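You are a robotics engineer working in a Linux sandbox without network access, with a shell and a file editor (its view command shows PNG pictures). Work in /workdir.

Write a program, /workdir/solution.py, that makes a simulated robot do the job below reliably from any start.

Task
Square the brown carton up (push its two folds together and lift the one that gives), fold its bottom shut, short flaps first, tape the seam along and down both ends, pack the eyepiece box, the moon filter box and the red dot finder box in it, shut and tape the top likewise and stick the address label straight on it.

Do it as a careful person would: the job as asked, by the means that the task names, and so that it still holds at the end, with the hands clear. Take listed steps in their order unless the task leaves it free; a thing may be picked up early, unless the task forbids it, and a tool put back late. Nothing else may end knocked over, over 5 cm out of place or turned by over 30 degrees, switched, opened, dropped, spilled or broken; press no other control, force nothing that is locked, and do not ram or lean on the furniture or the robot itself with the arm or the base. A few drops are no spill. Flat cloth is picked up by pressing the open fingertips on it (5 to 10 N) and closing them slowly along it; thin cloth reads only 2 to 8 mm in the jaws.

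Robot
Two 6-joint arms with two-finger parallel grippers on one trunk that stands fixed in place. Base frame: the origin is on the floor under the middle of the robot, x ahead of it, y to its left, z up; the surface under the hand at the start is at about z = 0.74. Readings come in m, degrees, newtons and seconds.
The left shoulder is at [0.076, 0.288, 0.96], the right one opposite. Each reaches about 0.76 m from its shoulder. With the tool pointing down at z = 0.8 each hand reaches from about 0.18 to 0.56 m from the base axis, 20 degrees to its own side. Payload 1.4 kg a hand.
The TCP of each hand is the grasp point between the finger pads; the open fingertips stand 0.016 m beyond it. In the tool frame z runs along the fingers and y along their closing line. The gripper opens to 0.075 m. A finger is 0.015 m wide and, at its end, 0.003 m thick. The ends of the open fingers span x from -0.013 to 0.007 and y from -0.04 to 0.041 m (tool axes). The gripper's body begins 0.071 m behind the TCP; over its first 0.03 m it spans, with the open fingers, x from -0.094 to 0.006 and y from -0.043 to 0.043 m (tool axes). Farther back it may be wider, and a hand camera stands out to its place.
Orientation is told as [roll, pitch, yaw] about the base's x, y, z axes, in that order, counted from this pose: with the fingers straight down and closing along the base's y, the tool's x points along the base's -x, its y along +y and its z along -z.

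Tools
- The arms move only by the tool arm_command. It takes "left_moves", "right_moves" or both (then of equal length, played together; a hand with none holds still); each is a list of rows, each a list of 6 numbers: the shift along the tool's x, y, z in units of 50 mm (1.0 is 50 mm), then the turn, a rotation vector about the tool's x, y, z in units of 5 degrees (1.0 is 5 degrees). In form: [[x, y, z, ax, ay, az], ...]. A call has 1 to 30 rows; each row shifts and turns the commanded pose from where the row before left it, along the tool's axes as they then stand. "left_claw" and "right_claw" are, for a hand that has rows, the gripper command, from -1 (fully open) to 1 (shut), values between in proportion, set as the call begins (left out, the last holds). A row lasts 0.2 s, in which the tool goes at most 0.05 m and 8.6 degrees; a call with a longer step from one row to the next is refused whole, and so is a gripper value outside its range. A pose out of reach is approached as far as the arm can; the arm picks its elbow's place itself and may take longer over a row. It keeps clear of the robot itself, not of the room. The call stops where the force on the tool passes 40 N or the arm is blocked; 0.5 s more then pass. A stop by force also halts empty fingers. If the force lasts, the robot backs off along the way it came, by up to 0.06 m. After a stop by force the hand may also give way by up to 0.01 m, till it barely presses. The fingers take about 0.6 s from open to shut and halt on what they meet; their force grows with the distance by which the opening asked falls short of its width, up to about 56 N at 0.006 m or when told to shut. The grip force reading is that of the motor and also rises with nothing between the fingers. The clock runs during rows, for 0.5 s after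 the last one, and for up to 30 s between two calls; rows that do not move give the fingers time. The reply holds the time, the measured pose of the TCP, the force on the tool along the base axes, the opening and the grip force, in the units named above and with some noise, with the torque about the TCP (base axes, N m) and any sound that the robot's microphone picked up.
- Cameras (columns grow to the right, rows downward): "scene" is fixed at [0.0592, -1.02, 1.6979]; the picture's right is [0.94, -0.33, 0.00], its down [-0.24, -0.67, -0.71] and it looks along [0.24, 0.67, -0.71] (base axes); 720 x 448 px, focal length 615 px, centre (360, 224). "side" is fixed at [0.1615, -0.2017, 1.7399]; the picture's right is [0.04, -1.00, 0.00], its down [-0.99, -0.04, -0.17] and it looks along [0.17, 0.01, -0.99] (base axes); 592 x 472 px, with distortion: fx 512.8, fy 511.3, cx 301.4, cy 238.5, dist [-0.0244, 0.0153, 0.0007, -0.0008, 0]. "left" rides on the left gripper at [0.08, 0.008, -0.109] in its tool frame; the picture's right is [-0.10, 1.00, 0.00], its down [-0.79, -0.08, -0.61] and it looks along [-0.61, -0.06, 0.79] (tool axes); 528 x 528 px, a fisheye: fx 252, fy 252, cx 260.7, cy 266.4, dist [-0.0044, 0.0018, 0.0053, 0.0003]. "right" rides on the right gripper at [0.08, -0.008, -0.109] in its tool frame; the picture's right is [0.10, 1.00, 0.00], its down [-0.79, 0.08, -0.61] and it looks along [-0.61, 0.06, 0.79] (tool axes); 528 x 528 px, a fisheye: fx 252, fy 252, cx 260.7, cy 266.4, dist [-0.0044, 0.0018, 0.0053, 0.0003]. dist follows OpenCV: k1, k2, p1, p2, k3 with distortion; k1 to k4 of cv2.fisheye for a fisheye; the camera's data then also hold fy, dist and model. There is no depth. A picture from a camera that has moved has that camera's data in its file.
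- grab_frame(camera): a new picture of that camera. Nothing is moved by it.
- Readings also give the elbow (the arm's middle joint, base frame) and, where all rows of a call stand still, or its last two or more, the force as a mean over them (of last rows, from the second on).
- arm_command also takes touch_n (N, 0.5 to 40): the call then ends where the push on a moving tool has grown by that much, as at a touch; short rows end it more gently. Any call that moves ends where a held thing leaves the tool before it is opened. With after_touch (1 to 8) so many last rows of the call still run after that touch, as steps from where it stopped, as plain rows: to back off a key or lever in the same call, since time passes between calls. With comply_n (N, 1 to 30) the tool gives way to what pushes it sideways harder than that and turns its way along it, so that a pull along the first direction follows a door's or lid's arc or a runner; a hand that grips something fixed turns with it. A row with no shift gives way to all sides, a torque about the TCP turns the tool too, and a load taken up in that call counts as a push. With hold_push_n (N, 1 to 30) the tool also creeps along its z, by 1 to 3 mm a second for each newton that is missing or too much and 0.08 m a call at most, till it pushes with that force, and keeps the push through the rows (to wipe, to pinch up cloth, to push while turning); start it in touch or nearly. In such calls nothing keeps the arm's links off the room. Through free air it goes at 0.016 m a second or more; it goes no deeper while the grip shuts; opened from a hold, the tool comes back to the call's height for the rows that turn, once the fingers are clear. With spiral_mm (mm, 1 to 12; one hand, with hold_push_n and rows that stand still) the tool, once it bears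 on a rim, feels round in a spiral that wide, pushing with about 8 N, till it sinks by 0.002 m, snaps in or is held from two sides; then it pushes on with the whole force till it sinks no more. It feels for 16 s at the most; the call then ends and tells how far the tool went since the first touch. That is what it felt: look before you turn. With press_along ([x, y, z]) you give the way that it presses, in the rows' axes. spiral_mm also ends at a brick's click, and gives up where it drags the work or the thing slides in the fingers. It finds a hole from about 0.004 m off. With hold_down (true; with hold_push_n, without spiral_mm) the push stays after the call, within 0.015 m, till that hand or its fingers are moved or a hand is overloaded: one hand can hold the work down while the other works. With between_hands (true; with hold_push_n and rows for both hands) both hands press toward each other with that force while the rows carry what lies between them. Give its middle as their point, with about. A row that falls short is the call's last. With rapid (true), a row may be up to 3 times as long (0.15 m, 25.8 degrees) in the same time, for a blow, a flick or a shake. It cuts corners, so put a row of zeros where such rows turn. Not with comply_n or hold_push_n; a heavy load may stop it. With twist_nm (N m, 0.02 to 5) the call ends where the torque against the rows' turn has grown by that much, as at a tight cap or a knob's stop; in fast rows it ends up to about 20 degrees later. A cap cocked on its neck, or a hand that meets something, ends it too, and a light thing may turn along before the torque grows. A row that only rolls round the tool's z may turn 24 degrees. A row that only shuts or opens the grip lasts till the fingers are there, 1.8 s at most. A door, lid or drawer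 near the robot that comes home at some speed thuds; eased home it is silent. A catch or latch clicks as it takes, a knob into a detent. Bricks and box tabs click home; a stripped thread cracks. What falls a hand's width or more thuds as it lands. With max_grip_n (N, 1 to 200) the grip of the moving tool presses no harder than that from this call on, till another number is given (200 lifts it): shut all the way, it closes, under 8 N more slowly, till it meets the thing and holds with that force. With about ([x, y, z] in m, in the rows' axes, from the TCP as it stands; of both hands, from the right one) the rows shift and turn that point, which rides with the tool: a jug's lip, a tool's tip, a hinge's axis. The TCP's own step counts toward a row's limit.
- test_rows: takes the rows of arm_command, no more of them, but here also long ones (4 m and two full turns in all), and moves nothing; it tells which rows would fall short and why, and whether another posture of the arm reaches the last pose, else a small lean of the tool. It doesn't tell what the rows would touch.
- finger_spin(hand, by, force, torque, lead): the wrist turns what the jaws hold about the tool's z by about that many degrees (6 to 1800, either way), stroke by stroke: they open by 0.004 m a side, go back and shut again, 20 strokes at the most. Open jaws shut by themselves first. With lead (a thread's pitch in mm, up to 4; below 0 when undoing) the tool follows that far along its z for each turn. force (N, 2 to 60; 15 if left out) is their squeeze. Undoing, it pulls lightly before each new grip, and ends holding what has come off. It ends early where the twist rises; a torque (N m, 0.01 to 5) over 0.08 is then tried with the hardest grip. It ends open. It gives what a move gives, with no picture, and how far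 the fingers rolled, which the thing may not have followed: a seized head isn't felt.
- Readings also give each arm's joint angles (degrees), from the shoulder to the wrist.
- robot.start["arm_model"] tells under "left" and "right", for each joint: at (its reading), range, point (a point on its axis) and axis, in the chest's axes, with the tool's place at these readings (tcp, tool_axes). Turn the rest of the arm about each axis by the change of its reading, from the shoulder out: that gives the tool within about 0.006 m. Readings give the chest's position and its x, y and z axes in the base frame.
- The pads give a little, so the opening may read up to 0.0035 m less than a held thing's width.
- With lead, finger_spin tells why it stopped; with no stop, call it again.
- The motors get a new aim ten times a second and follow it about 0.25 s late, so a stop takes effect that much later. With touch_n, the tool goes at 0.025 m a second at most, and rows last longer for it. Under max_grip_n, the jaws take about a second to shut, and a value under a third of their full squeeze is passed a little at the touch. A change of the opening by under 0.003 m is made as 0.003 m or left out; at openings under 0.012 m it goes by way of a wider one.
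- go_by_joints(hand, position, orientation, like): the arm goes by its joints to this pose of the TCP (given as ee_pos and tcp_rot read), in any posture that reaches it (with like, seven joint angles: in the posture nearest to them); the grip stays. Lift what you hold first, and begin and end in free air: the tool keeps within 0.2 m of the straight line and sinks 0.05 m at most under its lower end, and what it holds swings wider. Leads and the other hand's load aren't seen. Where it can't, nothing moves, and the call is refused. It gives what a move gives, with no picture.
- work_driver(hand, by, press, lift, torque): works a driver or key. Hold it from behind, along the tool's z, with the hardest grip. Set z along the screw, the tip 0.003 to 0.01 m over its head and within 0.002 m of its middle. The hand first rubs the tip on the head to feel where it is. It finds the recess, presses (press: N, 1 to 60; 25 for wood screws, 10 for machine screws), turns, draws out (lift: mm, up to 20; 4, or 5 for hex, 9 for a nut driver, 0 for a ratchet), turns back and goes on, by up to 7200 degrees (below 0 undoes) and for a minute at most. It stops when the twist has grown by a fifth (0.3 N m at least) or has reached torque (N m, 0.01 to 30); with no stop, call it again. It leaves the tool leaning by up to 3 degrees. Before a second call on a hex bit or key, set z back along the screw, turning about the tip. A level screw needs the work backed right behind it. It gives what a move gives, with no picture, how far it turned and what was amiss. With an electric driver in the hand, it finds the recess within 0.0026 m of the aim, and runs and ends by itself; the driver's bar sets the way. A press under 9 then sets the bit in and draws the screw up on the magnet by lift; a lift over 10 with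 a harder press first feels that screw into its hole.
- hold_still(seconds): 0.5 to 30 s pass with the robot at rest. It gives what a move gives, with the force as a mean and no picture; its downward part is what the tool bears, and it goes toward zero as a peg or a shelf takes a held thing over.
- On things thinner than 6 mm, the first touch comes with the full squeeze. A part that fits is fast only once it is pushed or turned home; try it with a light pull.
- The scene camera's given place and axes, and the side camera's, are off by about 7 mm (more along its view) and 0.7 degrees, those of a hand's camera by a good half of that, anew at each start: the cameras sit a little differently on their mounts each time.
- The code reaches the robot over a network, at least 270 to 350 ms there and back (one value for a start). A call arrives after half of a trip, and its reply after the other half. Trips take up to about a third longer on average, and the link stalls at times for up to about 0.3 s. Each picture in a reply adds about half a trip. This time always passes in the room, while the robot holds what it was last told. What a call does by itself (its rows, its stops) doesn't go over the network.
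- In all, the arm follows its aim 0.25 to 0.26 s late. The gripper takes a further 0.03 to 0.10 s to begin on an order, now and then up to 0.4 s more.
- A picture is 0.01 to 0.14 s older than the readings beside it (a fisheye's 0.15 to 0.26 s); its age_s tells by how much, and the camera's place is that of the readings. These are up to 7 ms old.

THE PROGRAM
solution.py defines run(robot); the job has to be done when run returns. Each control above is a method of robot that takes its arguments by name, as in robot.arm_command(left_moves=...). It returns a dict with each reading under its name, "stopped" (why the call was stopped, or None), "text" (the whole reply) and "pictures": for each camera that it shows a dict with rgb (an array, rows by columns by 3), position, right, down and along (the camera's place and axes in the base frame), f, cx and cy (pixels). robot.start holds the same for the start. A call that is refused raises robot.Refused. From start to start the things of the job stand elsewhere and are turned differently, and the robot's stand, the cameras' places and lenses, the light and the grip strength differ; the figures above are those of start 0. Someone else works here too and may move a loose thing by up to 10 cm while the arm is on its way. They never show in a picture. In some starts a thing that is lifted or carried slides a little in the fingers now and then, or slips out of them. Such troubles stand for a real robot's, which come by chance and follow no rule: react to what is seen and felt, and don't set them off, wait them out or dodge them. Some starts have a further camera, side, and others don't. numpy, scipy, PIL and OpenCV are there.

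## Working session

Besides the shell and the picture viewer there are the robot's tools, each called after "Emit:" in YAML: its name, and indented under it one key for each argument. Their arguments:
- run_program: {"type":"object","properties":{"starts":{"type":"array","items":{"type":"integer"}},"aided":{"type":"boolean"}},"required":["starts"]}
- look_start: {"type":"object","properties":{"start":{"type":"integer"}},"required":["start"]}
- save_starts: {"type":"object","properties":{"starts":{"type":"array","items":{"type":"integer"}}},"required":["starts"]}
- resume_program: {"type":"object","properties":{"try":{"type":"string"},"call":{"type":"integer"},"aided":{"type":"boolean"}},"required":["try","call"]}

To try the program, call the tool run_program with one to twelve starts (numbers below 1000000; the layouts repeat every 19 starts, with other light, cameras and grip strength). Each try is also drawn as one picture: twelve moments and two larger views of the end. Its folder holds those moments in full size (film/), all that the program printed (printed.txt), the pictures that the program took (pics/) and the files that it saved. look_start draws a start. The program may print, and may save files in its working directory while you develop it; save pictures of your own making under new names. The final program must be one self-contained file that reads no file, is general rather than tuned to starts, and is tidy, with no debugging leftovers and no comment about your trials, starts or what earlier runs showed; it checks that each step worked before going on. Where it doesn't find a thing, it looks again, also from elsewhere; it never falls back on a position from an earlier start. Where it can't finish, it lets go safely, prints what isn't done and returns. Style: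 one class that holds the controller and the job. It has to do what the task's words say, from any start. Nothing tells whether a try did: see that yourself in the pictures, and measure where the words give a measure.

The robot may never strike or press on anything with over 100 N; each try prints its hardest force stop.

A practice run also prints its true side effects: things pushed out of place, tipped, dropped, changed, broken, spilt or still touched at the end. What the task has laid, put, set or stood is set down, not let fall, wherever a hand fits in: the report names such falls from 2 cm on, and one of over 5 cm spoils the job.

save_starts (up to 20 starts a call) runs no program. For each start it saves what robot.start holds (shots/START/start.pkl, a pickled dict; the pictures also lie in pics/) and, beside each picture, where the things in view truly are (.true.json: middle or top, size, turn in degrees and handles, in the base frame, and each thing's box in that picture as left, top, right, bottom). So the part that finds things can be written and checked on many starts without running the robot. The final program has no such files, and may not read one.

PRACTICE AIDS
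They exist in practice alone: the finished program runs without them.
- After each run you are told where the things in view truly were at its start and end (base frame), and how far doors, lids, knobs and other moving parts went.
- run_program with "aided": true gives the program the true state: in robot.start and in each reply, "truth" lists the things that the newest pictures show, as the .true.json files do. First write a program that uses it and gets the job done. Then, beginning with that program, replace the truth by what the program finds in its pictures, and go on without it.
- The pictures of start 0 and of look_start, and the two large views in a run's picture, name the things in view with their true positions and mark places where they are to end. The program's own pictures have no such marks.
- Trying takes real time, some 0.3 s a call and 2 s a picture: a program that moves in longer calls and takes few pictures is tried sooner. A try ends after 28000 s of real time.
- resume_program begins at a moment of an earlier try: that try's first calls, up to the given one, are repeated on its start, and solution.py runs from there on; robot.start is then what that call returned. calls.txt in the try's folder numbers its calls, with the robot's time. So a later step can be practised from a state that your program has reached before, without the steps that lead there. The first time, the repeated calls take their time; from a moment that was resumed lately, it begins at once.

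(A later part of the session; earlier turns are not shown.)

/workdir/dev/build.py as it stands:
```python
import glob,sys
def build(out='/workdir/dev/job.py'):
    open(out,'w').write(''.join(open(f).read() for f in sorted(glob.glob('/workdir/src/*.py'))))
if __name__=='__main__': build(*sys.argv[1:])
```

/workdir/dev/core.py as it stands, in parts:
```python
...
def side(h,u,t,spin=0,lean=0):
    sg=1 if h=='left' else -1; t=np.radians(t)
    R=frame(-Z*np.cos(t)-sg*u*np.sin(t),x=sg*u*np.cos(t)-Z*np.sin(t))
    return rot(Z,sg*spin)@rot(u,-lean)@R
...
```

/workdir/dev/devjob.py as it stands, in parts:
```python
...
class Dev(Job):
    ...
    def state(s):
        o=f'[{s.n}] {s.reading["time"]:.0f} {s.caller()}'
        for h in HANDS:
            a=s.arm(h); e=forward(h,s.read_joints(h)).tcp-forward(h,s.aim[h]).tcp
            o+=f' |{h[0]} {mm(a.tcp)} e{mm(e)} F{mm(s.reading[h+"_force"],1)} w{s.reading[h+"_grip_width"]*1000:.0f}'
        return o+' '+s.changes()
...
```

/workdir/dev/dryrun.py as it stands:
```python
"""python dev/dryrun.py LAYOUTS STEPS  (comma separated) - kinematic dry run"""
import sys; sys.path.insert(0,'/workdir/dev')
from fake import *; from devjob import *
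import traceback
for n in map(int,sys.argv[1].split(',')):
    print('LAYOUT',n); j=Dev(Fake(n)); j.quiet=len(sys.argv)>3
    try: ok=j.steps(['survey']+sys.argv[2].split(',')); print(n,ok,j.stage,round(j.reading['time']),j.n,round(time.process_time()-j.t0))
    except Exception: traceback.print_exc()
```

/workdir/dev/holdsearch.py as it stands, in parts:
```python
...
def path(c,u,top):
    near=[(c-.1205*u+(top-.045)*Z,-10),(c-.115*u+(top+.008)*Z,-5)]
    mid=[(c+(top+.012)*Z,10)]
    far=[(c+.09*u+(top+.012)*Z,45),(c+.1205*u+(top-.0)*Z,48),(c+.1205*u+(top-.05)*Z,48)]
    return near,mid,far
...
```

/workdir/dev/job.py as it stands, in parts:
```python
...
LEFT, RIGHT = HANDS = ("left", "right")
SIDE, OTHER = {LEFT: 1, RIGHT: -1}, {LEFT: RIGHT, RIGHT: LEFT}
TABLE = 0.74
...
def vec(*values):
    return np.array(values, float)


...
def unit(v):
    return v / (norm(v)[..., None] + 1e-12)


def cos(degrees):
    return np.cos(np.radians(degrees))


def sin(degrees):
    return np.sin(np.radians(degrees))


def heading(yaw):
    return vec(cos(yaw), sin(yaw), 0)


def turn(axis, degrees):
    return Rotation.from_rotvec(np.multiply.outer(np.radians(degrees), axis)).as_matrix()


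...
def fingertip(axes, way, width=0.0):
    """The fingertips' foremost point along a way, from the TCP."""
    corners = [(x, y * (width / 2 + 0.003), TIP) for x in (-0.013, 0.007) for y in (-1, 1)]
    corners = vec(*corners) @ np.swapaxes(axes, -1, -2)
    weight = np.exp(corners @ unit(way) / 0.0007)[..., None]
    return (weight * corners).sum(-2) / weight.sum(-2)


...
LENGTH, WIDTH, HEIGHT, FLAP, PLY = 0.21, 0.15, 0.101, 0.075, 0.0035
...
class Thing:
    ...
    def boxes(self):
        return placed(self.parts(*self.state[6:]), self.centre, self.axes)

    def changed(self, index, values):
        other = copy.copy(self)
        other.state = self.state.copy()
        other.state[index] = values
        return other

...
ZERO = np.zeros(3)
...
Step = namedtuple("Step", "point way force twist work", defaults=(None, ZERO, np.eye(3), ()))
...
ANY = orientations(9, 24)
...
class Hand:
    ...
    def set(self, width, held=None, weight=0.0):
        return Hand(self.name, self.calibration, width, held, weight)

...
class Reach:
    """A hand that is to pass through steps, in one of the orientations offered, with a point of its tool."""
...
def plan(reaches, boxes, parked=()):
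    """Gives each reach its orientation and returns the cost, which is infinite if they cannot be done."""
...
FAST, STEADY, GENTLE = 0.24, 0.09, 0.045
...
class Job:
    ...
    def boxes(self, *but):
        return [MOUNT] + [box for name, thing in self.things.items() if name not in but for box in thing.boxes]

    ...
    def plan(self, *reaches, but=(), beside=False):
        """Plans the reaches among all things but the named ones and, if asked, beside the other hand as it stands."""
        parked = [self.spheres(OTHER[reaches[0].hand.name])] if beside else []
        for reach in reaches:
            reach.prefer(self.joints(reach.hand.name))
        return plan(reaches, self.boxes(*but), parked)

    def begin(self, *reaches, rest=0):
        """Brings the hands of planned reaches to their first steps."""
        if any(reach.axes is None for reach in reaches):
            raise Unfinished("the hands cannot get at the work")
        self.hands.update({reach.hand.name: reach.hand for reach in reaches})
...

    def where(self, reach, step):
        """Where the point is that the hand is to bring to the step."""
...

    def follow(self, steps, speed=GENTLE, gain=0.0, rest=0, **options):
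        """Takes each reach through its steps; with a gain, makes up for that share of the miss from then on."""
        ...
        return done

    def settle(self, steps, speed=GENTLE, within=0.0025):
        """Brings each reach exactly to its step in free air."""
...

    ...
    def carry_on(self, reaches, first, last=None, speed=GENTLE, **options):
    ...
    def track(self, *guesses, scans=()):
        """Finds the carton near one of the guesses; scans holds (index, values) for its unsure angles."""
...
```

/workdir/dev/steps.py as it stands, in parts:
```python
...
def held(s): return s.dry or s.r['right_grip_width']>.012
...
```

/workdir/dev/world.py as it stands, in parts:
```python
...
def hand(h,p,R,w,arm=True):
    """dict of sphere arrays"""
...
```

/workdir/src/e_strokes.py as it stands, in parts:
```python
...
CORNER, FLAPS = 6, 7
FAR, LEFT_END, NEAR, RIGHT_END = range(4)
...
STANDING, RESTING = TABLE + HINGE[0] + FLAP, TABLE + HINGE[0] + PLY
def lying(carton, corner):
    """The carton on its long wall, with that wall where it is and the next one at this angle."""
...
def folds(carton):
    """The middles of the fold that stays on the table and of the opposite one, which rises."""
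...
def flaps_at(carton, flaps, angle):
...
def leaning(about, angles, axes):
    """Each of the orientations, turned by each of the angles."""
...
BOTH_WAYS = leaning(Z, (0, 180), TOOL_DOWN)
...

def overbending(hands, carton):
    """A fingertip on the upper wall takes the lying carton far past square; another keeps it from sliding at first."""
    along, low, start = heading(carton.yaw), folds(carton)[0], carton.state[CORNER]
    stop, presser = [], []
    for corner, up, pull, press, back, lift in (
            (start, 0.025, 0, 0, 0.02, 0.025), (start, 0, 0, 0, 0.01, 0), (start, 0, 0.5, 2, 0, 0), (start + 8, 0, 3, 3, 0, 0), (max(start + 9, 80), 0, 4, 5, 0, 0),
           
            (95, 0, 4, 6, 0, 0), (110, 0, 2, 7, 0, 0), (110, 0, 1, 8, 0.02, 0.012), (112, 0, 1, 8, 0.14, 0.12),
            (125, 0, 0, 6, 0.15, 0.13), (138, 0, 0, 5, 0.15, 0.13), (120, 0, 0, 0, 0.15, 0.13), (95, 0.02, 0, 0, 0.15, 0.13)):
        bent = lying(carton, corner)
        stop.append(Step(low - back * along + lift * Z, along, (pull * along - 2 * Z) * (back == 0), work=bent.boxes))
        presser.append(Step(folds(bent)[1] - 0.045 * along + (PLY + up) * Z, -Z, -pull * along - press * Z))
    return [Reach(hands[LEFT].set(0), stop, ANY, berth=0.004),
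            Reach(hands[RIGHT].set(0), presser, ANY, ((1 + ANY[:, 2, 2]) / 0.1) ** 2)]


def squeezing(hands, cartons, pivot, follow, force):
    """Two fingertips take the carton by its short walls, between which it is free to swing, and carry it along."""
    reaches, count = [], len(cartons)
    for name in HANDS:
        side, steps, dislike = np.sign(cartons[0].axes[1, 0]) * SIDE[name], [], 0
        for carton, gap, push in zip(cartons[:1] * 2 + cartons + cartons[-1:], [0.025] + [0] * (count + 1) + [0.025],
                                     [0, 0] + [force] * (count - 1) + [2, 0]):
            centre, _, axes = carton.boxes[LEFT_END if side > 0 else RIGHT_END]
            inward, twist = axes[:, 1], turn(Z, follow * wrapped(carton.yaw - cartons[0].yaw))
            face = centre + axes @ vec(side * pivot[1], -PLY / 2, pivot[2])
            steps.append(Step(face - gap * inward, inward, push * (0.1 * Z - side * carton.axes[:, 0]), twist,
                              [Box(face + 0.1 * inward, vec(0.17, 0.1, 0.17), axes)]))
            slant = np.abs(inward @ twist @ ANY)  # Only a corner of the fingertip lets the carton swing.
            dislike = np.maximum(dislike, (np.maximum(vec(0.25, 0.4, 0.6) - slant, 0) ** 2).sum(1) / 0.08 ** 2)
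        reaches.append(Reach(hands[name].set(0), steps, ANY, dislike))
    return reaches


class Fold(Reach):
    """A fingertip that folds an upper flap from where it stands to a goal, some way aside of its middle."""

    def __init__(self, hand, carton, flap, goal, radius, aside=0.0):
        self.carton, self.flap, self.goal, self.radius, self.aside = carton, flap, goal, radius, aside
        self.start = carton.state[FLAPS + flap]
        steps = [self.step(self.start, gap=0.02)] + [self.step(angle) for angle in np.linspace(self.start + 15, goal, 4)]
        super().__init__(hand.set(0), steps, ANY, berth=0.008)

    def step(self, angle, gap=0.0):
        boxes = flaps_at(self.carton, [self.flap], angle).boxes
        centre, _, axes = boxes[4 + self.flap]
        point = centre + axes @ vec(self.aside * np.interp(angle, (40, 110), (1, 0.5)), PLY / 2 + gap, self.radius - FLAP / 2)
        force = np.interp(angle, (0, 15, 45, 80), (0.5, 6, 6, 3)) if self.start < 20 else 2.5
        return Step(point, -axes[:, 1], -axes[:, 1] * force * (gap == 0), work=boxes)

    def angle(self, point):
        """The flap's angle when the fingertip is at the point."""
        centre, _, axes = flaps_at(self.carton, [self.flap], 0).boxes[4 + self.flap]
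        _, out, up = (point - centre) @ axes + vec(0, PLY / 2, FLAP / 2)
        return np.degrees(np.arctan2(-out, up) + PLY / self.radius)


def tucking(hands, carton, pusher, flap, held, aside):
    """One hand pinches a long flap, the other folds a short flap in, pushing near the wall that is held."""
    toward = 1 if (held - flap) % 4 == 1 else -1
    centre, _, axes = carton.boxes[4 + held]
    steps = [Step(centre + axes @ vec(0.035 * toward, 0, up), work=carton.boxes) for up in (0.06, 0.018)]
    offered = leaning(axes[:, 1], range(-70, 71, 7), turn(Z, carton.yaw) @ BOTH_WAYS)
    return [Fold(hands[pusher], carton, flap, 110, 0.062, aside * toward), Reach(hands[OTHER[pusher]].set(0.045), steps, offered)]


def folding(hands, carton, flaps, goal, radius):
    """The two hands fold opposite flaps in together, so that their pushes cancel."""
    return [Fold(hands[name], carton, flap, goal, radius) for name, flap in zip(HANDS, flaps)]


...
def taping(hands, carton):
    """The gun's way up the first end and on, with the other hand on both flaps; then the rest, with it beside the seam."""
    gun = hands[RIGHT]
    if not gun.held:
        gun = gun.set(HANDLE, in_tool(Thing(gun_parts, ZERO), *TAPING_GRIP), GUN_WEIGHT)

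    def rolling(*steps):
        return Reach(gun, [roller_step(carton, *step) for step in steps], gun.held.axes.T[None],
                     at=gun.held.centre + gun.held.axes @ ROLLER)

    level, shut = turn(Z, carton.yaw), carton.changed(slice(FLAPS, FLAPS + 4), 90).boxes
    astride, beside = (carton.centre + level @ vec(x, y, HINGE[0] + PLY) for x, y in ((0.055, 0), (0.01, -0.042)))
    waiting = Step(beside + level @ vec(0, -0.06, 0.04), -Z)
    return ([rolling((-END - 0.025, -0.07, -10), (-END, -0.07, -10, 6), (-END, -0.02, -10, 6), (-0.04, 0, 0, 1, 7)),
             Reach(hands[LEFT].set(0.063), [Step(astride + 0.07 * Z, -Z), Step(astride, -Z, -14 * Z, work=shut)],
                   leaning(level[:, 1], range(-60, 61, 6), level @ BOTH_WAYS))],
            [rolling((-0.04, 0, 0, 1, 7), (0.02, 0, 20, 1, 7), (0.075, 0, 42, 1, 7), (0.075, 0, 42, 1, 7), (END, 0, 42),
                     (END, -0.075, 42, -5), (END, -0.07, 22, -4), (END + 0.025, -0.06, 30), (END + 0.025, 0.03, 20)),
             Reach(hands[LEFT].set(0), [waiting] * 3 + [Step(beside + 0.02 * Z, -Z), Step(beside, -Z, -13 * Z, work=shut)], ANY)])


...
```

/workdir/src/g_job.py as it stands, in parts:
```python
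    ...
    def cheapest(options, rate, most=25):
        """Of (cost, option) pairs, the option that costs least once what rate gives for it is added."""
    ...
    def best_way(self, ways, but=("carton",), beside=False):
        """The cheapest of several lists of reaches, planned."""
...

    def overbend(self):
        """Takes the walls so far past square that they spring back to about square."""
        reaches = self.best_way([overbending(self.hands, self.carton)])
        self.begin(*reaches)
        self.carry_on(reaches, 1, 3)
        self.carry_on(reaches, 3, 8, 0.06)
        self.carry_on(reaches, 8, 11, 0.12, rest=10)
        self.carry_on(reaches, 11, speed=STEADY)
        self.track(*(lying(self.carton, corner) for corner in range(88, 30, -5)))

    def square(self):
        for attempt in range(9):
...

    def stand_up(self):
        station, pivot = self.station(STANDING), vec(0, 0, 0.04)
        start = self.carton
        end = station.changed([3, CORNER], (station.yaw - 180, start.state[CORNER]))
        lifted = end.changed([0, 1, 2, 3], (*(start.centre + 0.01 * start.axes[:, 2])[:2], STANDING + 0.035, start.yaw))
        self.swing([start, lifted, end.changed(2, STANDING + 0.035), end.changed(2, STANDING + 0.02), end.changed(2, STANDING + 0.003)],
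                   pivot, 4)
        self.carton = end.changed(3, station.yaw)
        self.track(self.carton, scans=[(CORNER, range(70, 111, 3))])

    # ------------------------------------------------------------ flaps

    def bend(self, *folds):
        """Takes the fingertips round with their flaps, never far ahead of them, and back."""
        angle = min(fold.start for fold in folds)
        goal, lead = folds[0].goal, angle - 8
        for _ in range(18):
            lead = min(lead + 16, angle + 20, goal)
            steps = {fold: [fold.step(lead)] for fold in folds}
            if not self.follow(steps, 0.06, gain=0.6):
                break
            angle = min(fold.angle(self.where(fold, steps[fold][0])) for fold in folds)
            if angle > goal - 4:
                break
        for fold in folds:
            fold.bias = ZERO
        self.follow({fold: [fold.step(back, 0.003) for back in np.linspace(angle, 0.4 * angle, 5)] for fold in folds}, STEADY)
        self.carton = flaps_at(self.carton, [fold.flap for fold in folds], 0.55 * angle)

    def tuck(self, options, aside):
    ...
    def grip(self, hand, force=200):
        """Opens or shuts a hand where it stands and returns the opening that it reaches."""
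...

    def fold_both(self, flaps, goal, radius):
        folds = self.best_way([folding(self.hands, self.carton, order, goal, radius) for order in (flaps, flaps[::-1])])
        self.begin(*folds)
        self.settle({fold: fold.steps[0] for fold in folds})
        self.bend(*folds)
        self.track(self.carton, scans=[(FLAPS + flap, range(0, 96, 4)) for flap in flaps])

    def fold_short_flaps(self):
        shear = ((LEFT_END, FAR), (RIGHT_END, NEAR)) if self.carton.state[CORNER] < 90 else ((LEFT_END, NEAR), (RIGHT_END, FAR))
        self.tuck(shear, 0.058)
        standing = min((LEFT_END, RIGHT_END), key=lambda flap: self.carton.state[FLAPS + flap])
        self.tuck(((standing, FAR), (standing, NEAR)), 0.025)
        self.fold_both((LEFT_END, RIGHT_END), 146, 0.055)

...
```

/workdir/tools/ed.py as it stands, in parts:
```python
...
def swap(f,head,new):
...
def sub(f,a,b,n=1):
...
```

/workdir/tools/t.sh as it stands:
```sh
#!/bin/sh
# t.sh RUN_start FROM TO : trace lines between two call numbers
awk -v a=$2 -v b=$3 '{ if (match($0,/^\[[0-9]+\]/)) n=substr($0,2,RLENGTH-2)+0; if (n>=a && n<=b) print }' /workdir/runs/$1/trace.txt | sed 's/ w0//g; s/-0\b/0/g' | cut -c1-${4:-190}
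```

```bash
cd /workdir; cat > /tmp/e.py <<'E'
import sys; sys.path.insert(0,'/workdir/tools')
from ed import *
swap('e_strokes.py','def overbending','''
def overbending(hands, carton):
    """The fingers' slanted back takes the upper fold far past square; the other hand keeps the carton from sliding."""
    along, across, low, start = heading(carton.yaw), heading(carton.yaw + 90), folds(carton)[0], carton.state[CORNER]
    stop, presser = [], []
    for corner, gap, force, lean, back, lift in (
            (start, 0.025, 0, 20, 0.02, 0.025), (start, 0.003, 0, 20, 0.01, 0), (start, 0, 1.5, 20, 0, 0),
            (max(start + 9, 80), 0, 3, 10, 0, 0), (95, 0, 4, 0, 0, 0), (110, 0, 5, -18, 0, 0), (110, 0, 5, -24, 0.02, 0.012),
            (112, 0, 5, -26, 0.14, 0.12), (125, 0, 6, -26, 0.15, 0.13), (138, 0, 6, -26, 0.15, 0.13),
            (115, 0, 1, -24, 0.15, 0.13), (90, 0.005, 0, -20, 0.15, 0.13), (80, 0.03, 0, -20, 0.15, 0.13)):
        bent, twist = lying(carton, corner), turn(across, lean)
        way = twist @ unit(-0.9 * along - Z)
        stop.append(Step(low - back * along + lift * Z, along, (force / 2 * along - 2 * Z) * (back == 0), work=bent.boxes))
        presser.append(Step(folds(bent)[1] - (PLY + gap) * way, None, force * way, twist))
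    pitches = np.arange(-20, 21, 5)
    return [Reach(hands[LEFT].set(0), stop, ANY, berth=0.004),
            Reach(hands[RIGHT].set(0), presser, leaning(along, pitches, turn(Z, carton.yaw) @ BOTH_WAYS[1:]),
                  (pitches / 12) ** 2, vec(-0.035, 0, -0.004))]


def tipping(start, end, bend):
    """The poses in which the carton is taken from lying to standing, at first with its upper flap bent out a little."""
    poses = []
    for share in np.linspace(0, 1, 7):
        carton = start.changed(slice(6), start.state[:6] + share * (end.state[:6] - start.state[:6]))
        roll = carton.state[5]
        poses.append(carton.changed(2, TABLE + (STANDING - TABLE) * cos(roll) + (start.centre[2] - TABLE) * sin(roll) + 0.008))
    return [flaps_at(start, [NEAR], -bend), *poses[1:], end]


def pinching(hand, cartons, flap, aside):
    """A hand takes a long flap by its free edge, holds it while the carton passes through these poses, and leaves."""
    def step(carton, out):
        centre, _, axes = carton.boxes[4 + flap]
        return Step(centre + axes @ vec(aside, 0, out), twist=axes * vec(1, -1, 1), work=carton.boxes)

    steps = [step(cartons[0], 0.065), *(step(carton, 0.018) for carton in cartons), step(cartons[-1], 0.065)]
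    return Reach(hand.set(0.045), steps, leaning(Y, range(-77, 78, 7), BOTH_WAYS))


def waiting(hand, work=()):
    """A hand that keeps out of the way on its own side."""
    return Reach(hand, [Step(vec(0.33, 0.4 * SIDE[hand.name], 1.03), work=work)], ANY, 1 + ANY[:, 2, 2], berth=0.03)
''')
swap('e_strokes.py','def tucking','''
def tucking(hands, carton, pusher, flap, held, aside):
    """One hand pinches a long flap, the other folds a short flap in, pushing near the wall that is held."""
    toward = 1 if (held - flap) % 4 == 1 else -1
    return [Fold(hands[pusher], carton, flap, 110, 0.062, aside * toward), pinching(hands[OTHER[pusher]], [carton], held, 0.035 * toward)]
''')
sub('e_strokes.py','''    waiting = Step(beside''','''    ready = Step(beside''')
sub('e_strokes.py','[waiting] * 3','[ready] * 3')
swap('g_job.py','def overbend','''
    def overbend(self):
        """Takes the walls so far past square that they spring back to about square."""
        reaches = self.best_way([overbending(self.hands, self.carton)])
        self.begin(*reaches)
        self.carry_on(reaches, 1, 3)
        self.carry_on(reaches, 3, 7, 0.06)
        self.carry_on(reaches, 7, 10, 0.12, rest=10)
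        self.carry_on(reaches, 10, speed=STEADY)
        self.track(*(lying(self.carton, corner) for corner in range(88, 30, -5)))
''')
swap('g_job.py','def stand_up','''
    def stand_up(self):
        """Takes the lying carton by its upper bottom flap and stands it on its top flaps."""
        start, station = self.carton, self.station(STANDING)
        end = station.changed([3, CORNER], (station.yaw - 180, start.state[CORNER]))
        swept = [box for carton in tipping(start, end, 0) for box in carton.boxes]
        options = [((bend / 6) ** 2, [pinching(self.hands[name], tipping(start, end, bend), NEAR, aside), waiting(self.hands[OTHER[name]], swept)])
                   for bend, aside, name in itertools.product((0, 5, 9, 14), (0, -0.05, 0.05), HANDS)]
        holder, idle = self.cheapest(options, lambda way: self.plan(*way, but=["carton"]))
        self.begin(holder, idle)
        self.settle({holder: holder.steps[0]})
        self.settle({holder: holder.steps[1]})
        self.grip(holder.hand.set(0), 35)
        self.carry_on([holder], 2, -2, STEADY)
        self.settle({holder: holder.steps[-2]})
        self.grip(holder.hand)
        self.carry_on([holder], -1, speed=STEADY)
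        self.track(end.changed(3, station.yaw), scans=[(CORNER, range(70, 111, 3))])
''')
E
python /tmp/e.py && python dev/build.py && python dev/dryrun.py 4,7,0,11 square,stand_up,fold_short_flaps 2>&1 | cut -c1-160
```

```text
LAYOUT 4
== 0 survey t=0 cpu=0 wall=0
  0 drag l0.9/t18a120c-164 r0.3/t9a90c150
  7 push_f l2.4/t30a80c170 r1.3/t6a-100c170
  19 overbe l0.3/t54a90c180 r0.4/t0a-180c-100
== 28 square t=54 cpu=10 wall=10
  28 stand_ l4.5/t35a-0c-0 r0.2/t18a180c-104
== 45 stand_up t=82 cpu=12 wall=12
  45 tuck r0.5/t18a-150c-150 l0.4/t49a-180c180
  66 tuck l0.9/t63a75c23 r3.1/t21a-180c-0
  85 fold_b l0.3/t27a110c104 r5.5/t36a-106c-123
== 101 fold_short_flaps t=160 cpu=15 wall=15
4 True fold_short_flaps 160 101 15
LAYOUT 7
== 0 survey t=0 cpu=0 wall=0
  0 drag l1.0/t18a150c-149 r0.5/t9a150c135
  7 push_f l3.9/t30a90c180 r4.2/t6a-90c180
  19 overbe l0.3/t54a90c180 r2.3/t5a-180c-90
== 28 square t=58 cpu=19 wall=19
  28 stand_ l3.6/t56a-0c-0 r0.2/t18a180c-104
== 46 stand_up t=88 cpu=22 wall=22
  46 tuck r2.9/t27a-130c-136 l0.2/t42a-180c180
  66 tuck l2.6/t63a85c23 r23.3/t28a-180c-0
  85 fold_b l0.8/t27a130c119 r14.8/t45a-103c-106
== 98 fold_short_flaps t=159 cpu=25 wall=25
7 True fold_short_flaps 159 98 25
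LAYOUT 0
== 0 survey t=0 cpu=0 wall=0
  0 drag l0.5/t18a120c-179 r0.3/t9a90c165
  7 push_f l4.1/t30a73c170 r2.6/t6a-100c170
UNFINISHED square: there is no place where the hands can get at the work
0 False survey 35 19 7
LAYOUT 11
== 0 survey t=0 cpu=0 wall=0
  0 drag l1.2/t18a150c-134 r0.6/t9a150c135
  7 push_f l2.8/t30a83c180 r2.5/t6a-90c180
  19 overbe l0.3/t54a90c180 r3.1/t5a-180c-90
== 28 square t=59 cpu=13 wall=13
  28 stand_ l3.7/t42a-0c-0 r0.2/t18a150c-134
== 45 stand_up t=88 cpu=15 wall=15
  45 tuck r0.9/t18a-150c-150 l0.3/t42a-180c180
  64 tuck l0.2/t36a98c107 r3.6/t28a-180c180
  82 fold_b l0.2/t27a130c119 r7.1/t36a-106c-123
== 97 fold_short_flaps t=168 cpu=18 wall=18
11 True fold_short_flaps 168 97 18
```

```bash
cd /workdir; grep -n "track" runs/053_start4/trace.txt | cut -c1-140; echo "053_start4 60" > dev/resume.txt
```

```text
13:  track 23 sc58 at 394,-172,746 y-97 err -3,1,-0 y0.9 W2/2 fl 0,0,0,0 {} guess 14,-7,0 y3
24:  track 35 sc63 at 386,-214,808 y-96 err -4,4,-0 y-0.4 W59/59 fl 0,0,0,0 {} guess 5,-5,-5 y1
33:  track 48 sc65 at 398,-152,790 y-98 err -3,3,-1 y-0.3 W38/38 fl 0,0,0,0 {} guess 7,26,-29 y-2
44:  track 60 sc63 at 391,-209,812 y-98 err -4,-0,0 y0.1 W65/64 fl 0,0,0,0 {} guess 6,-4,-1 y0
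53:  track 73 sc60 at 397,-141,793 y-97 err -7,-2,0 y0.5 W41/41 fl 0,0,0,0 {} guess 2,40,-25 y1
64:  track 85 sc63 at 394,-196,813 y-97 err -4,-0,-0 y-0.2 W68/68 fl 0,0,0,0 {} guess 9,0,0 y-1
72:  track 94 sc60 at 397,-177,818 y-97 err -4,-2,-0 y-0.0 W88/86 fl 0,0,0,0 {} guess 0,-6,-0 y0
84:  track 109 sc26 at 420,-140,866 y125 err 25,23,51 y46.0 W88/72 fl 0,0,0,0 {} guess 0,0,0 y0
```

Emit:
resume_program:
  try: "053_start4"
  call: 60
  aided: true

```text
start 4: the program ran to its end; ended at 223 s after 40 calls; force stops 0; side effects: parcel right bottom is still touched; picture: runs/054_start4/film.png
truly, at the start (base frame, m): brown carton middle [0.44, -0.12, 0.742], turned -90.0 degrees; eyepiece box middle [0.439, 0.325, 0.771], turned -99.0 degrees; brown carton inside top [0.395, -0.12, 0.818], turned -90.0 degrees; moon filter box middle [0.428, 0.256, 0.761], turned -99.0 degrees; red dot finder box middle [0.417, 0.187, 0.769], turned -99.0 degrees; address label middle [0.564, 0.16, 0.815], turned -90.0 degrees; brown carton left bottom flap middle [0.355, -0.09, 0.748], turned to 0.0 degrees (shut 90.0, open 0.0); brown carton front bottom flap middle [0.351, -0.12, 0.742], turned to 0.0 degrees (shut 90.0, open 0.0); goods board middle [0.428, 0.256, 0.744], turned -99.0 degrees; brown carton left wall middle [0.44, -0.09, 0.748], turned to 2.0 degrees (shut 90.0, open 0.0); brown carton back bottom flap middle [0.351, -0.27, 0.751], turned to 0.0 degrees (shut 90.0, open 0.0); brown carton right bottom flap middle [0.355, -0.3, 0.744], turned to -0.0 degrees (shut 90.0, open 0.0); brown carton back wall middle [0.44, -0.27, 0.751], turned to 178.0 degrees (shut 90.0, open 0.0); brown carton left top flap middle [0.525, -0.09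, 0.748], turned to 0.0 degrees (shut 90.0, open 0.0); brown carton front top flap middle [0.529, -0.12, 0.742], turned to 0.0 degrees (shut 90.0, open 0.0); brown carton right wall middle [0.44, -0.3, 0.744], turned to 2.0 degrees (shut 90.0, open 0.0)
truly, at the end (base frame, m): brown carton middle [0.328, -0.103, 0.866], turned -60.0 degrees; eyepiece box middle [0.439, 0.325, 0.771], turned -99.0 degrees; brown carton inside top [0.394, -0.065, 0.911], turned -60.0 degrees; moon filter box middle [0.428, 0.256, 0.761], turned -99.0 degrees; red dot finder box middle [0.417, 0.187, 0.769], turned -99.0 degrees; address label middle [0.564, 0.16, 0.815], turned -90.0 degrees; brown carton front bottom flap middle [0.327, -0.104, 0.955], turned to -1.3 degrees (shut 90.0, open 0.0); brown carton right bottom flap middle [0.455, -0.177, 0.951], turned to 1.5 degrees (shut 90.0, open 0.0); brown carton right wall middle [0.455, -0.178, 0.866], turned to 73.5 degrees (shut 90.0, open 0.0); brown carton left bottom flap middle [0.35, 0.008, 0.951], turned to 0.0 degrees (shut 90.0, open 0.0); brown carton back bottom flap middle [0.477, -0.066, 0.955], turned to 0.2 degrees (shut 90.0, open 0.0); brown carton right top flap middle [0.455, -0.178, 0.782], turned to 0.0 degrees (shut 90.0, open 0.0); brown carton back wall middle [0.477, -0.066, 0.866], turned to 106.5 degrees (shut 90.0, open 0.0); brown carton front top flap middle [0.327, -0.104, 0.778], turned to -1.0 degrees (shut 90.0, open 0.0); brown carton left wall middle [0.35, 0.008, 0.866], turned to 73.5 degrees (shut 90.0, open 0.0); brown carton back top flap middle [0.476, -0.067, 0.778], turned to 1.3 degrees (shut 90.0, open 0.0)
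truly, parts that move: brown carton left bottom flap turns from 90 (shut) to 0 (open) degrees: 0 at the start, 0 to 0 on the way, 0 at the end; brown carton front bottom flap turns from 90 (shut) to 0 (open) degrees: 0 at the start, -2.4 to 0.2 on the way, -1.3 at the end; brown carton left wall turns from 90 (shut) to 0 (open) degrees: 2 at the start, 2 to 135 on the way, 73.5 at the end; brown carton back bottom flap turns from 90 (shut) to 0 (open) degrees: 0 at the start, -5.6 to 1.6 on the way, 0.2 at the end; brown carton right bottom flap turns from 90 (shut) to 0 (open) degrees: -0 at the start, -0 to 8.5 on the way, 1.5 at the end; brown carton back wall turns from 90 (shut) to 0 (open) degrees: 178 at the start, 45 to 178 on the way, 106.5 at the end; brown carton left top flap turns from 90 (shut) to 0 (open) degrees: 0 at the start, 0 to 1.8 on the way, 1.2 at the end; brown carton front top flap turns from 90 (shut) to 0 (open) degrees: 0 at the start, -4.8 to 1.5 on the way, -1 at the end
  track 69 sc62 at 397,-183,818 y-95 err -4,-1,-0 y0.1 W86/85 fl 0,0,0,0 {} guess 2,-3,-0 y3
== 69 square t=164 cpu=2 wall=28
  track 84 sc64 at 421,-136,866 y125 err -3,1,0 y-0.3 W84/83 fl 2,-0,-0,0 {} guess 1,4,0 y-0
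== 84 stand_up t=195 cpu=5 wall=64
     > right hand out of reach, approached as far as the arm can: row 1 (row 1: the arm would meet the other arm; short by 0.008 m and 0.0 degrees)
  track 100 sc64 at 421,-136,866 y125 err 19,-52,0 y4.7 W84/74 fl 2,-0,-0,16 {} guess 0,0,0 y0
UNFINISHED fold_short_flaps: no free way was found for the hands
```

```bash
cd /workdir; tools/t.sh 054_start4 60 200 200; ls runs/054_start4/film
```

```text
[61] 148 travel |l 422,-39,774 e5,-3,4 F0,0,1 |r 365,-401,875 e3,0,3 F0,0,0 
[62] 150 overbe |l 422,-53,751 e8,6,12 F-3,3,3 |r 364,-371,859 e-1,-1,-1 F2,0,0 
[63] 153 overbe |l 413,-40,755 e-4,-3,-9 F1,-2,-1 |r 382,-256,891 e-4,-1,7 F-2,0,2 C=402,-173,742,-95,0 W=108
[64] 158 overbe |l 437,90,875 e-3,-1,-12 F0,-1,-1 |r 391,-197,854 e-4,-8,16 F-1,-2,5 C=404,-174,742,-94,0 W=135
[65] 161 overbe |l 437,90,875 e-3,-1,-12 F0,-1,0 |r 370,-354,929 e2,3,-3 F2,1,0 C=402,-176,742,-95,0 W=85
[66] 164 travel |l 433,-26,987 e0,0,-9 F3,-1,1 |r 316,-250,1038 e2,2,4 F0,-1,2 
  track 69 sc62 at 397,-183,818 y-95 err -4,-1,0 y0.1 W86/85 fl 0,0,0,0 {} guess 2,-3,0 y3
== 69 square t=164 cpu=2 wall=28
  69 stand_ l4.0/t49a-0c0 r0.2/t18a180c-104
[70] 174 travel |l 245,-176,909 e1,-3,4 F0,0,1 w45 |r 329,-399,1029 e-1,3,-1 F0,2,0 
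[71] 175 settle |l 245,-176,909 e0,-3,4 F-1,-1,1 w45 |r 329,-400,1029 e-1,2,-1 F-2,0,-1 
[72] 177 settle |l 290,-180,905 e-4,0,3 F-1,1,0 w45 |r 329,-400,1029 e-1,2,-1 F0,0,-1 
[73] 178 settle |l 292,-180,903 e-4,0,1 F0,1,1 w45 |r 329,-400,1029 e-1,2,-1 F0,1,-1 
[74] 181 grip |l 292,-181,907 e-3,-1,4 F0,2,1 w3 |r 329,-400,1029 e0,2,-1 F-1,1,0 C=399,-175,743,-95,1 bB=-6
[75] 186 stand_ |l 486,-101,982 e-2,-2,8 F-1,1,0 w3 |r 329,-400,1030 e0,2,0 F-1,0,0 C=357,-173,867,-55,89 bB=0
[76] 187 settle |l 487,-99,978 e-1,-1,12 F0,0,5 w3 |r 329,-400,1030 e0,2,0 F0,0,-1 bB=2 W=83
[77] 188 settle |l 486,-102,977 e1,-1,14 F1,0,6 w3 |r 329,-400,1030 e0,2,0 F0,0,-1 
[78] 189 settle |l 487,-101,978 e1,-2,15 F0,-1,4 w3 |r 329,-400,1030 e0,2,0 F0,0,-1 
[79] 191 grip |l 487,-101,978 e1,-2,15 F0,-1,0 w45 |r 329,-400,1030 e0,2,0 F0,1,-1 
[80] 193 stand_ |l 484,-98,1010 e-2,1,4 F-2,1,-2 w45 |r 329,-400,1030 e0,2,0 F0,1,0 
[81] 195 travel |l 370,-63,1085 e3,-3,-9 F2,-2,1 w45 |r 332,-213,1079 e0,-1,-4 F0,0,-1 fT=2
  track 84 sc64 at 421,-136,866 y125 err -3,1,0 y0.3 W84/83 fl 2,0,0,0 {} guess 1,4,0 y0
== 84 stand_up t=195 cpu=5 wall=64
  84 tuck r0.7/t27a-130c-152 l0.2/t35a-180c180
[85] 201 travel |l 333,-142,1014 e0,4,2 F-2,3,-2 w45 |r 437,-279,987 e0,-1,5 F-1,0,0 
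[86] 203 settle |l 333,-144,966 e0,0,-9 F2,-3,1 w45 |r 436,-279,987 e0,-1,5 F0,0,0 
[87] 204 settle |l 333,-144,972 e-2,1,-9 F-2,3,-2 w45 |r 435,-279,986 e-2,-1,0 F-3,1,-2 
[88] 205 settle |l 334,-143,974 e-2,1,-3 F1,-1,0 w45 |r 437,-279,990 e-2,-1,0 F-2,0,-1 
[89] 208 grip |l 335,-146,979 e-1,-1,1 F0,1,-1 w3 |r 437,-278,990 e-2,0,0 F-2,0,-1 
[90] 210 bend |l 335,-145,979 e-1,-1,1 F-2,4,2 w3 |r 424,-252,987 e13,-18,-5 F5,-5,0 rB=7
[91] 211 bend |l 333,-139,979 e-3,6,1 F-3,5,4 w3 |r 424,-242,986 e26,-31,0 F6,-8,1 C=356,-164,866,-54,90 fB=-2 fT=0
[92] 213 bend |l 334,-136,979 e-2,8,1 F-2,5,2 w3 |r 426,-238,986 e31,-36,10 F5,-8,7 C=358,-161,866,-53,90 rB=5 W=81 fT=-2
[93] 214 bend |l 333,-133,979 e-3,11,1 F-3,7,2 w3 |r 427,-234,986 e39,-41,14 F5,-10,7 C=358,-157,866,-53,90 W=79
[94] 215 bend |l 332,-130,979 e-4,14,1 F-4,6,3 w3 |r 426,-229,986 e46,-45,19 F5,-11,8 C=357,-153,866,-52,90 W=77
[95] 216 bend |l 332,-127,979 e-4,17,1 F-4,7,4 w3 |r 427,-225,986 e54,-48,27 F5,-13,11 C=358,-150,866,-51,90 fT=-4
[96] 217 bend |l 331,-126,978 e-5,18,1 F-4,7,2 w3 |r 427,-224,986 e63,-50,34 F5,-13,11 W=75
[97] 218 bend |l 331,-126,978 e-5,19,1 F-4,7,4 w3 |r 427,-224,986 e63,-49,42 F6,-12,10 C=358,-148,866,-51,90
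     > right hand out of reach, approached as far as the arm can: row 1 (row 1: the arm would meet the other arm; short by 0.008 m and 0.0 degrees)
[98] 220 bend |l 331,-125,978 e-5,19,1 F-2,6,2 w3 |r 427,-223,982 e-3,28,-8 F4,-6,12 rB=8 bB=0
[99] 222 grip |l 338,-142,984 e2,3,6 F1,0,2 w45 |r 374,-205,950 e-54,47,-40 F0,-1,0 C=328,-103,866,-60,90 rB=2 fT=-1
[100] 223 tuck |l 337,-144,1023 e3,3,2 F-1,2,-2 w45 |r 374,-205,950 e-55,47,-40 F1,-1,1 
  track 100 sc64 at 421,-136,866 y125 err 19,-52,0 y4.7 W84/74 fl 2,0,0,16 {} guess 0,0,0 y0
UNFINISHED fold_short_flaps: no free way was found for the hands
00_0s.png
01_11s.png
02_43s.png
03_59s.png
04_72s.png
05_93s.png
06_132s.png
07_153s.png
08_165s.png
09_186s.png
10_208s.png
11_223s.png
```

View /workdir/runs/054_start4/film.png

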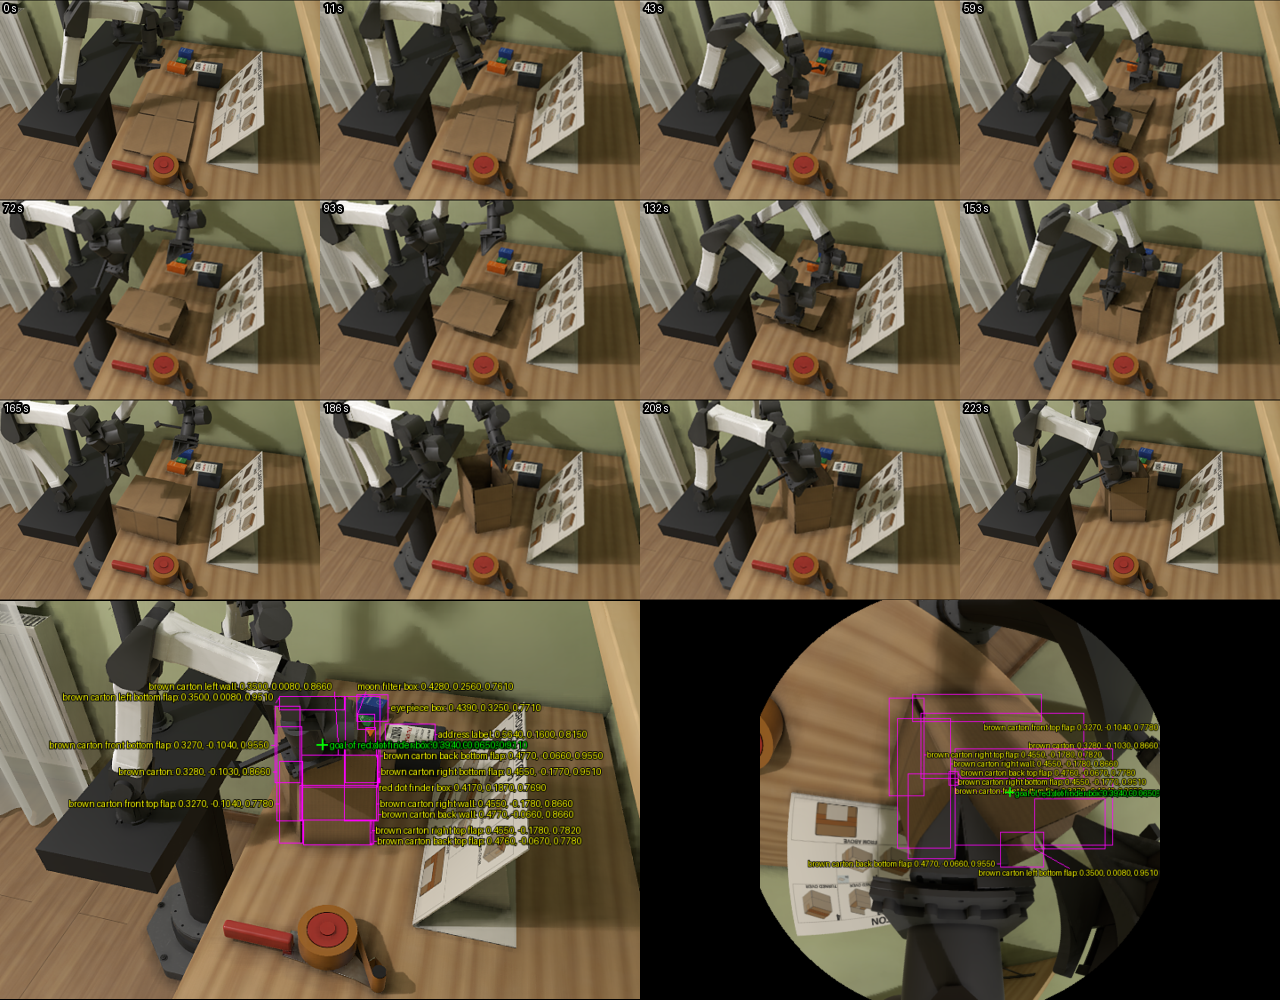

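```bash
cd /workdir
cat > /tmp/e.py <<'E'
import sys; sys.path.insert(0,'/workdir/tools')
from ed import *
swap('e_strokes.py','class Fold','''
class Fold(Reach):
    """A fingertip that folds an upper flap from where it stands to a goal. Open jaws push with a pad, which does not slip."""

    def __init__(self, hand, carton, flap, goal, radius, aside=0.0):
        self.carton, self.flap, self.goal, self.radius, self.aside = carton, flap, goal, radius, aside
        self.start, self.out = carton.state[FLAPS + flap], -carton.boxes[flap].axes[:, 1]
        steps = [self.step(self.start, 0.014, 0.028), self.step(self.start, 0.012)]
        steps += [self.step(angle) for angle in np.linspace(self.start + 15, goal, 4)]
        dislike = 0
        if hand.width:
            askew, lean = np.abs(np.cross(self.out, Z) @ ANY)[:, 1], -(self.out @ ANY)[:, 2]
            dislike = (askew / 0.25) ** 2 + ((lean - 0.4) / 0.12) ** 2
        super().__init__(hand, steps, ANY, dislike, berth=0.008)

    def step(self, angle, gap=0.0, beyond=0.0):
        boxes = flaps_at(self.carton, [self.flap], angle).boxes
        centre, _, axes = boxes[4 + self.flap]
        point = centre + axes @ vec(self.aside, PLY / 2 + gap, self.radius + beyond - FLAP / 2)
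        force = np.interp(angle, (0, 15, 45, 80), (0.5, 6, 6, 3)) if self.start < 20 else 2.5
        return Step(point, -axes[:, 1], -axes[:, 1] * force * (gap == 0), work=boxes)

    def working_point(self, step, axes):
        outward = axes[..., 1] * np.sign(axes[..., 1] @ self.out)[..., None]
        return fingertip(axes, step.way) + outward * (self.hand.width / 2 + 0.002 * (self.hand.width > 0))

    def angle(self, point):
        """The flap's angle when the fingertip is at the point."""
        centre, _, axes = flaps_at(self.carton, [self.flap], 0).boxes[4 + self.flap]
        _, out, up = (point - centre) @ axes + vec(0, PLY / 2, FLAP / 2)
        return np.degrees(np.arctan2(-out, up) + PLY / self.radius)
''')
swap('e_strokes.py','def tucking','')
swap('e_strokes.py','def folding','''
def folding(hands, carton, flaps, goal, radius, width):
    """The two hands fold opposite flaps in together, so that their pushes cancel but for a twist towards square."""
    aside = np.clip(0.0008 * (carton.state[CORNER] - 90), -0.007, 0.007) if width else 0
    return [Fold(hands[name].set(width), carton, flap, goal, radius, aside) for name, flap in zip(HANDS, flaps)]
''')
swap('g_job.py','def tuck','')
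swap('g_job.py','def bend','''
    def bend(self, *folds):
        """Takes the fingertips round with their flaps, never far ahead of them, and back."""
        angles, goal = [min(fold.start for fold in folds)], folds[0].goal
        lead = angles[0] - 8
        while angles[-1] < goal - 4 and (len(angles) < 6 or angles[-1] > angles[-5] + 5):
            lead = min(lead + 16, angles[-1] + 20, goal)
            steps = {fold: [fold.step(lead)] for fold in folds}
            if not self.follow(steps, 0.06, gain=0.6):
                break
            angles.append(min(fold.angle(self.where(fold, steps[fold][0])) for fold in folds))
        for fold in folds:
            fold.bias = ZERO
        back = np.linspace(angles[-1], 0.45 * angles[-1], 5)
        self.follow({fold: [*(fold.step(angle, 0.003) for angle in back), fold.step(back[-1], 0.02, 0.02)] for fold in folds}, STEADY)
        self.carton = flaps_at(self.carton, [fold.flap for fold in folds], 0.55 * angles[-1])
''')
swap('g_job.py','def fold_both','''
    def fold_both(self, flaps, goal, radius, width=0.0):
        folds = self.best_way([folding(self.hands, self.carton, order, goal, radius, width) for order in (flaps, flaps[::-1])])
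        self.begin(*folds)
        self.settle({fold: fold.steps[1] for fold in folds})
        self.bend(*folds)
        self.track(self.carton, scans=[(FLAPS + flap, range(0, 96, 4)) for flap in flaps])
''')
swap('g_job.py','def fold_short_flaps','''
    def fold_short_flaps(self):
        self.fold_both((LEFT_END, RIGHT_END), 95, 0.06, 0.03)
        self.fold_both((LEFT_END, RIGHT_END), 146, 0.055)
''')
E
python /tmp/e.py && python dev/build.py && python dev/dryrun.py 4 square,stand_up,fold_short_flaps,fold_long_flaps 2>&1 | cut -c1-160 | tail -8
```

```text
  28 stand_ l4.5/t35a-0c-0 r0.2/t18a180c-104
== 45 stand_up t=82 cpu=13 wall=13
  45 fold_b l0.6/t36a82c24 r0.8/t45a-116c-160
  61 fold_b l0.2/t27a110c104 r5.4/t36a-106c-123
== 78 fold_short_flaps t=126 cpu=15 wall=15
  78 fold_b l0.5/t63a95c157 r0.0/t27a-110c-72
== 93 fold_long_flaps t=146 cpu=17 wall=17
4 True fold_long_flaps 146 93 17
```

```bash
cd /workdir; sed -i 's/0.0008 \* (carton.state\[CORNER\] - 90)/0.0008 * (90 - carton.state[CORNER])/' src/e_strokes.py; python dev/build.py; echo "054_start4 84" > dev/resume.txt; head -3 runs/054_start4/calls.txt; tail -2 runs/054_start4/calls.txt; ls runs/054_start4/*.pkl
```

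```text
1 2.1 s arm_command
2 2.4 s grab_frame
3 2.9 s grab_frame
99 221.8 s arm_command
100 223.2 s arm_command
runs/054_start4/log.pkl
runs/054_start4/state100.pkl
runs/054_start4/state69.pkl
runs/054_start4/state84.pkl
```

Emit:
resume_program:
  try: "054_start4"
  call: 84
  aided: true

```text
start 4: the program ran to its end; ended at 267 s after 46 calls; force stops 0; side effects: none; picture: runs/055_start4/film.png
truly, at the start (base frame, m): brown carton middle [0.44, -0.12, 0.742], turned -90.0 degrees; eyepiece box middle [0.439, 0.325, 0.771], turned -99.0 degrees; brown carton inside top [0.395, -0.12, 0.818], turned -90.0 degrees; moon filter box middle [0.428, 0.256, 0.761], turned -99.0 degrees; red dot finder box middle [0.417, 0.187, 0.769], turned -99.0 degrees; address label middle [0.564, 0.16, 0.815], turned -90.0 degrees; brown carton left bottom flap middle [0.355, -0.09, 0.748], turned to 0.0 degrees (shut 90.0, open 0.0); brown carton front bottom flap middle [0.351, -0.12, 0.742], turned to 0.0 degrees (shut 90.0, open 0.0); goods board middle [0.428, 0.256, 0.744], turned -99.0 degrees; brown carton left wall middle [0.44, -0.09, 0.748], turned to 2.0 degrees (shut 90.0, open 0.0); brown carton back bottom flap middle [0.351, -0.27, 0.751], turned to 0.0 degrees (shut 90.0, open 0.0); brown carton right bottom flap middle [0.355, -0.3, 0.744], turned to -0.0 degrees (shut 90.0, open 0.0); brown carton back wall middle [0.44, -0.27, 0.751], turned to 178.0 degrees (shut 90.0, open 0.0); brown carton left top flap middle [0.525, -0.09, 0.748], turned to 0.0 degrees (shut 90.0, open 0.0); brown carton front top flap middle [0.529, -0.12, 0.742], turned to 0.0 degrees (shut 90.0, open 0.0); brown carton right wall middle [0.44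, -0.3, 0.744], turned to 2.0 degrees (shut 90.0, open 0.0)
truly, at the end (base frame, m): brown carton middle [0.377, -0.191, 0.866], turned -50.0 degrees; eyepiece box middle [0.439, 0.325, 0.771], turned -99.0 degrees; brown carton inside top [0.436, -0.142, 0.911], turned -50.0 degrees; moon filter box middle [0.428, 0.256, 0.761], turned -99.0 degrees; red dot finder box middle [0.417, 0.187, 0.769], turned -99.0 degrees; address label middle [0.564, 0.16, 0.815], turned -90.0 degrees; brown carton front bottom flap middle [0.378, -0.191, 0.955], turned to 1.4 degrees (shut 90.0, open 0.0); brown carton left bottom flap middle [0.391, -0.09, 0.921], turned to 78.3 degrees (shut 90.0, open 0.0); brown carton back bottom flap middle [0.496, -0.095, 0.955], turned to 1.5 degrees (shut 90.0, open 0.0); brown carton right bottom flap middle [0.483, -0.196, 0.924], turned to 74.3 degrees (shut 90.0, open 0.0); brown carton left wall middle [0.368, -0.061, 0.866], turned to 88.7 degrees (shut 90.0, open 0.0); brown carton back wall middle [0.496, -0.094, 0.866], turned to 91.3 degrees (shut 90.0, open 0.0); brown carton right wall middle [0.506, -0.224, 0.866], turned to 88.7 degrees (shut 90.0, open 0.0); brown carton front top flap middle [0.378, -0.19, 0.778], turned to 1.8 degrees (shut 90.0, open 0.0); brown carton left top flap middle [0.368, -0.062, 0.782], turned to 1.2 degrees (shut 90.0, open 0.0); brown carton back top flap middle [0.496, -0.095, 0.778], turned to 1.2 degrees (shut 90.0, open 0.0)
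truly, parts that move: brown carton left bottom flap turns from 90 (shut) to 0 (open) degrees: 0 at the start, 0 to 144.1 on the way, 78.3 at the end; brown carton front bottom flap turns from 90 (shut) to 0 (open) degrees: 0 at the start, -4.1 to 11.7 on the way, 1.4 at the end; brown carton left wall turns from 90 (shut) to 0 (open) degrees: 2 at the start, 2 to 135 on the way, 88.7 at the end; brown carton back bottom flap turns from 90 (shut) to 0 (open) degrees: 0 at the start, -5.6 to 12.3 on the way, 1.5 at the end; brown carton right bottom flap turns from 90 (shut) to 0 (open) degrees: -0 at the start, -0 to 136.7 on the way, 74.3 at the end; brown carton back wall turns from 90 (shut) to 0 (open) degrees: 178 at the start, 45 to 178 on the way, 91.3 at the end; brown carton left top flap turns from 90 (shut) to 0 (open) degrees: 0 at the start, 0 to 1.4 on the way, 1.2 at the end; brown carton front top flap turns from 90 (shut) to 0 (open) degrees: 0 at the start, -2.5 to 1.8 on the way, 1.8 at the end
  track 99 sc62 at 426,-134,866 y126 err -0,0,0 y1.0 W85/87 fl 1,49,-3,45 {'lB': 50, 'rB': 45} guess 5,2,0 y1
  99 fold_b l0.6/t27a130c136 r5.8/t27a-110c-121
  track 116 sc63 at 428,-134,866 y126 err -1,-0,0 y0.1 W88/87 fl 1,79,-3,75 {'lB': 78, 'rB': 74} guess 1,0,0 y0
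== 116 fold_short_flaps t=245 cpu=5 wall=47
  track 130 sc61 at 435,-141,866 y129 err -2,1,0 y-1.0 W90/89 fl 0,78,1,75 {'lB': 78, 'rB': 74} guess 7,-8,0 y3
== 130 fold_long_flaps t=265 cpu=6 wall=68
```

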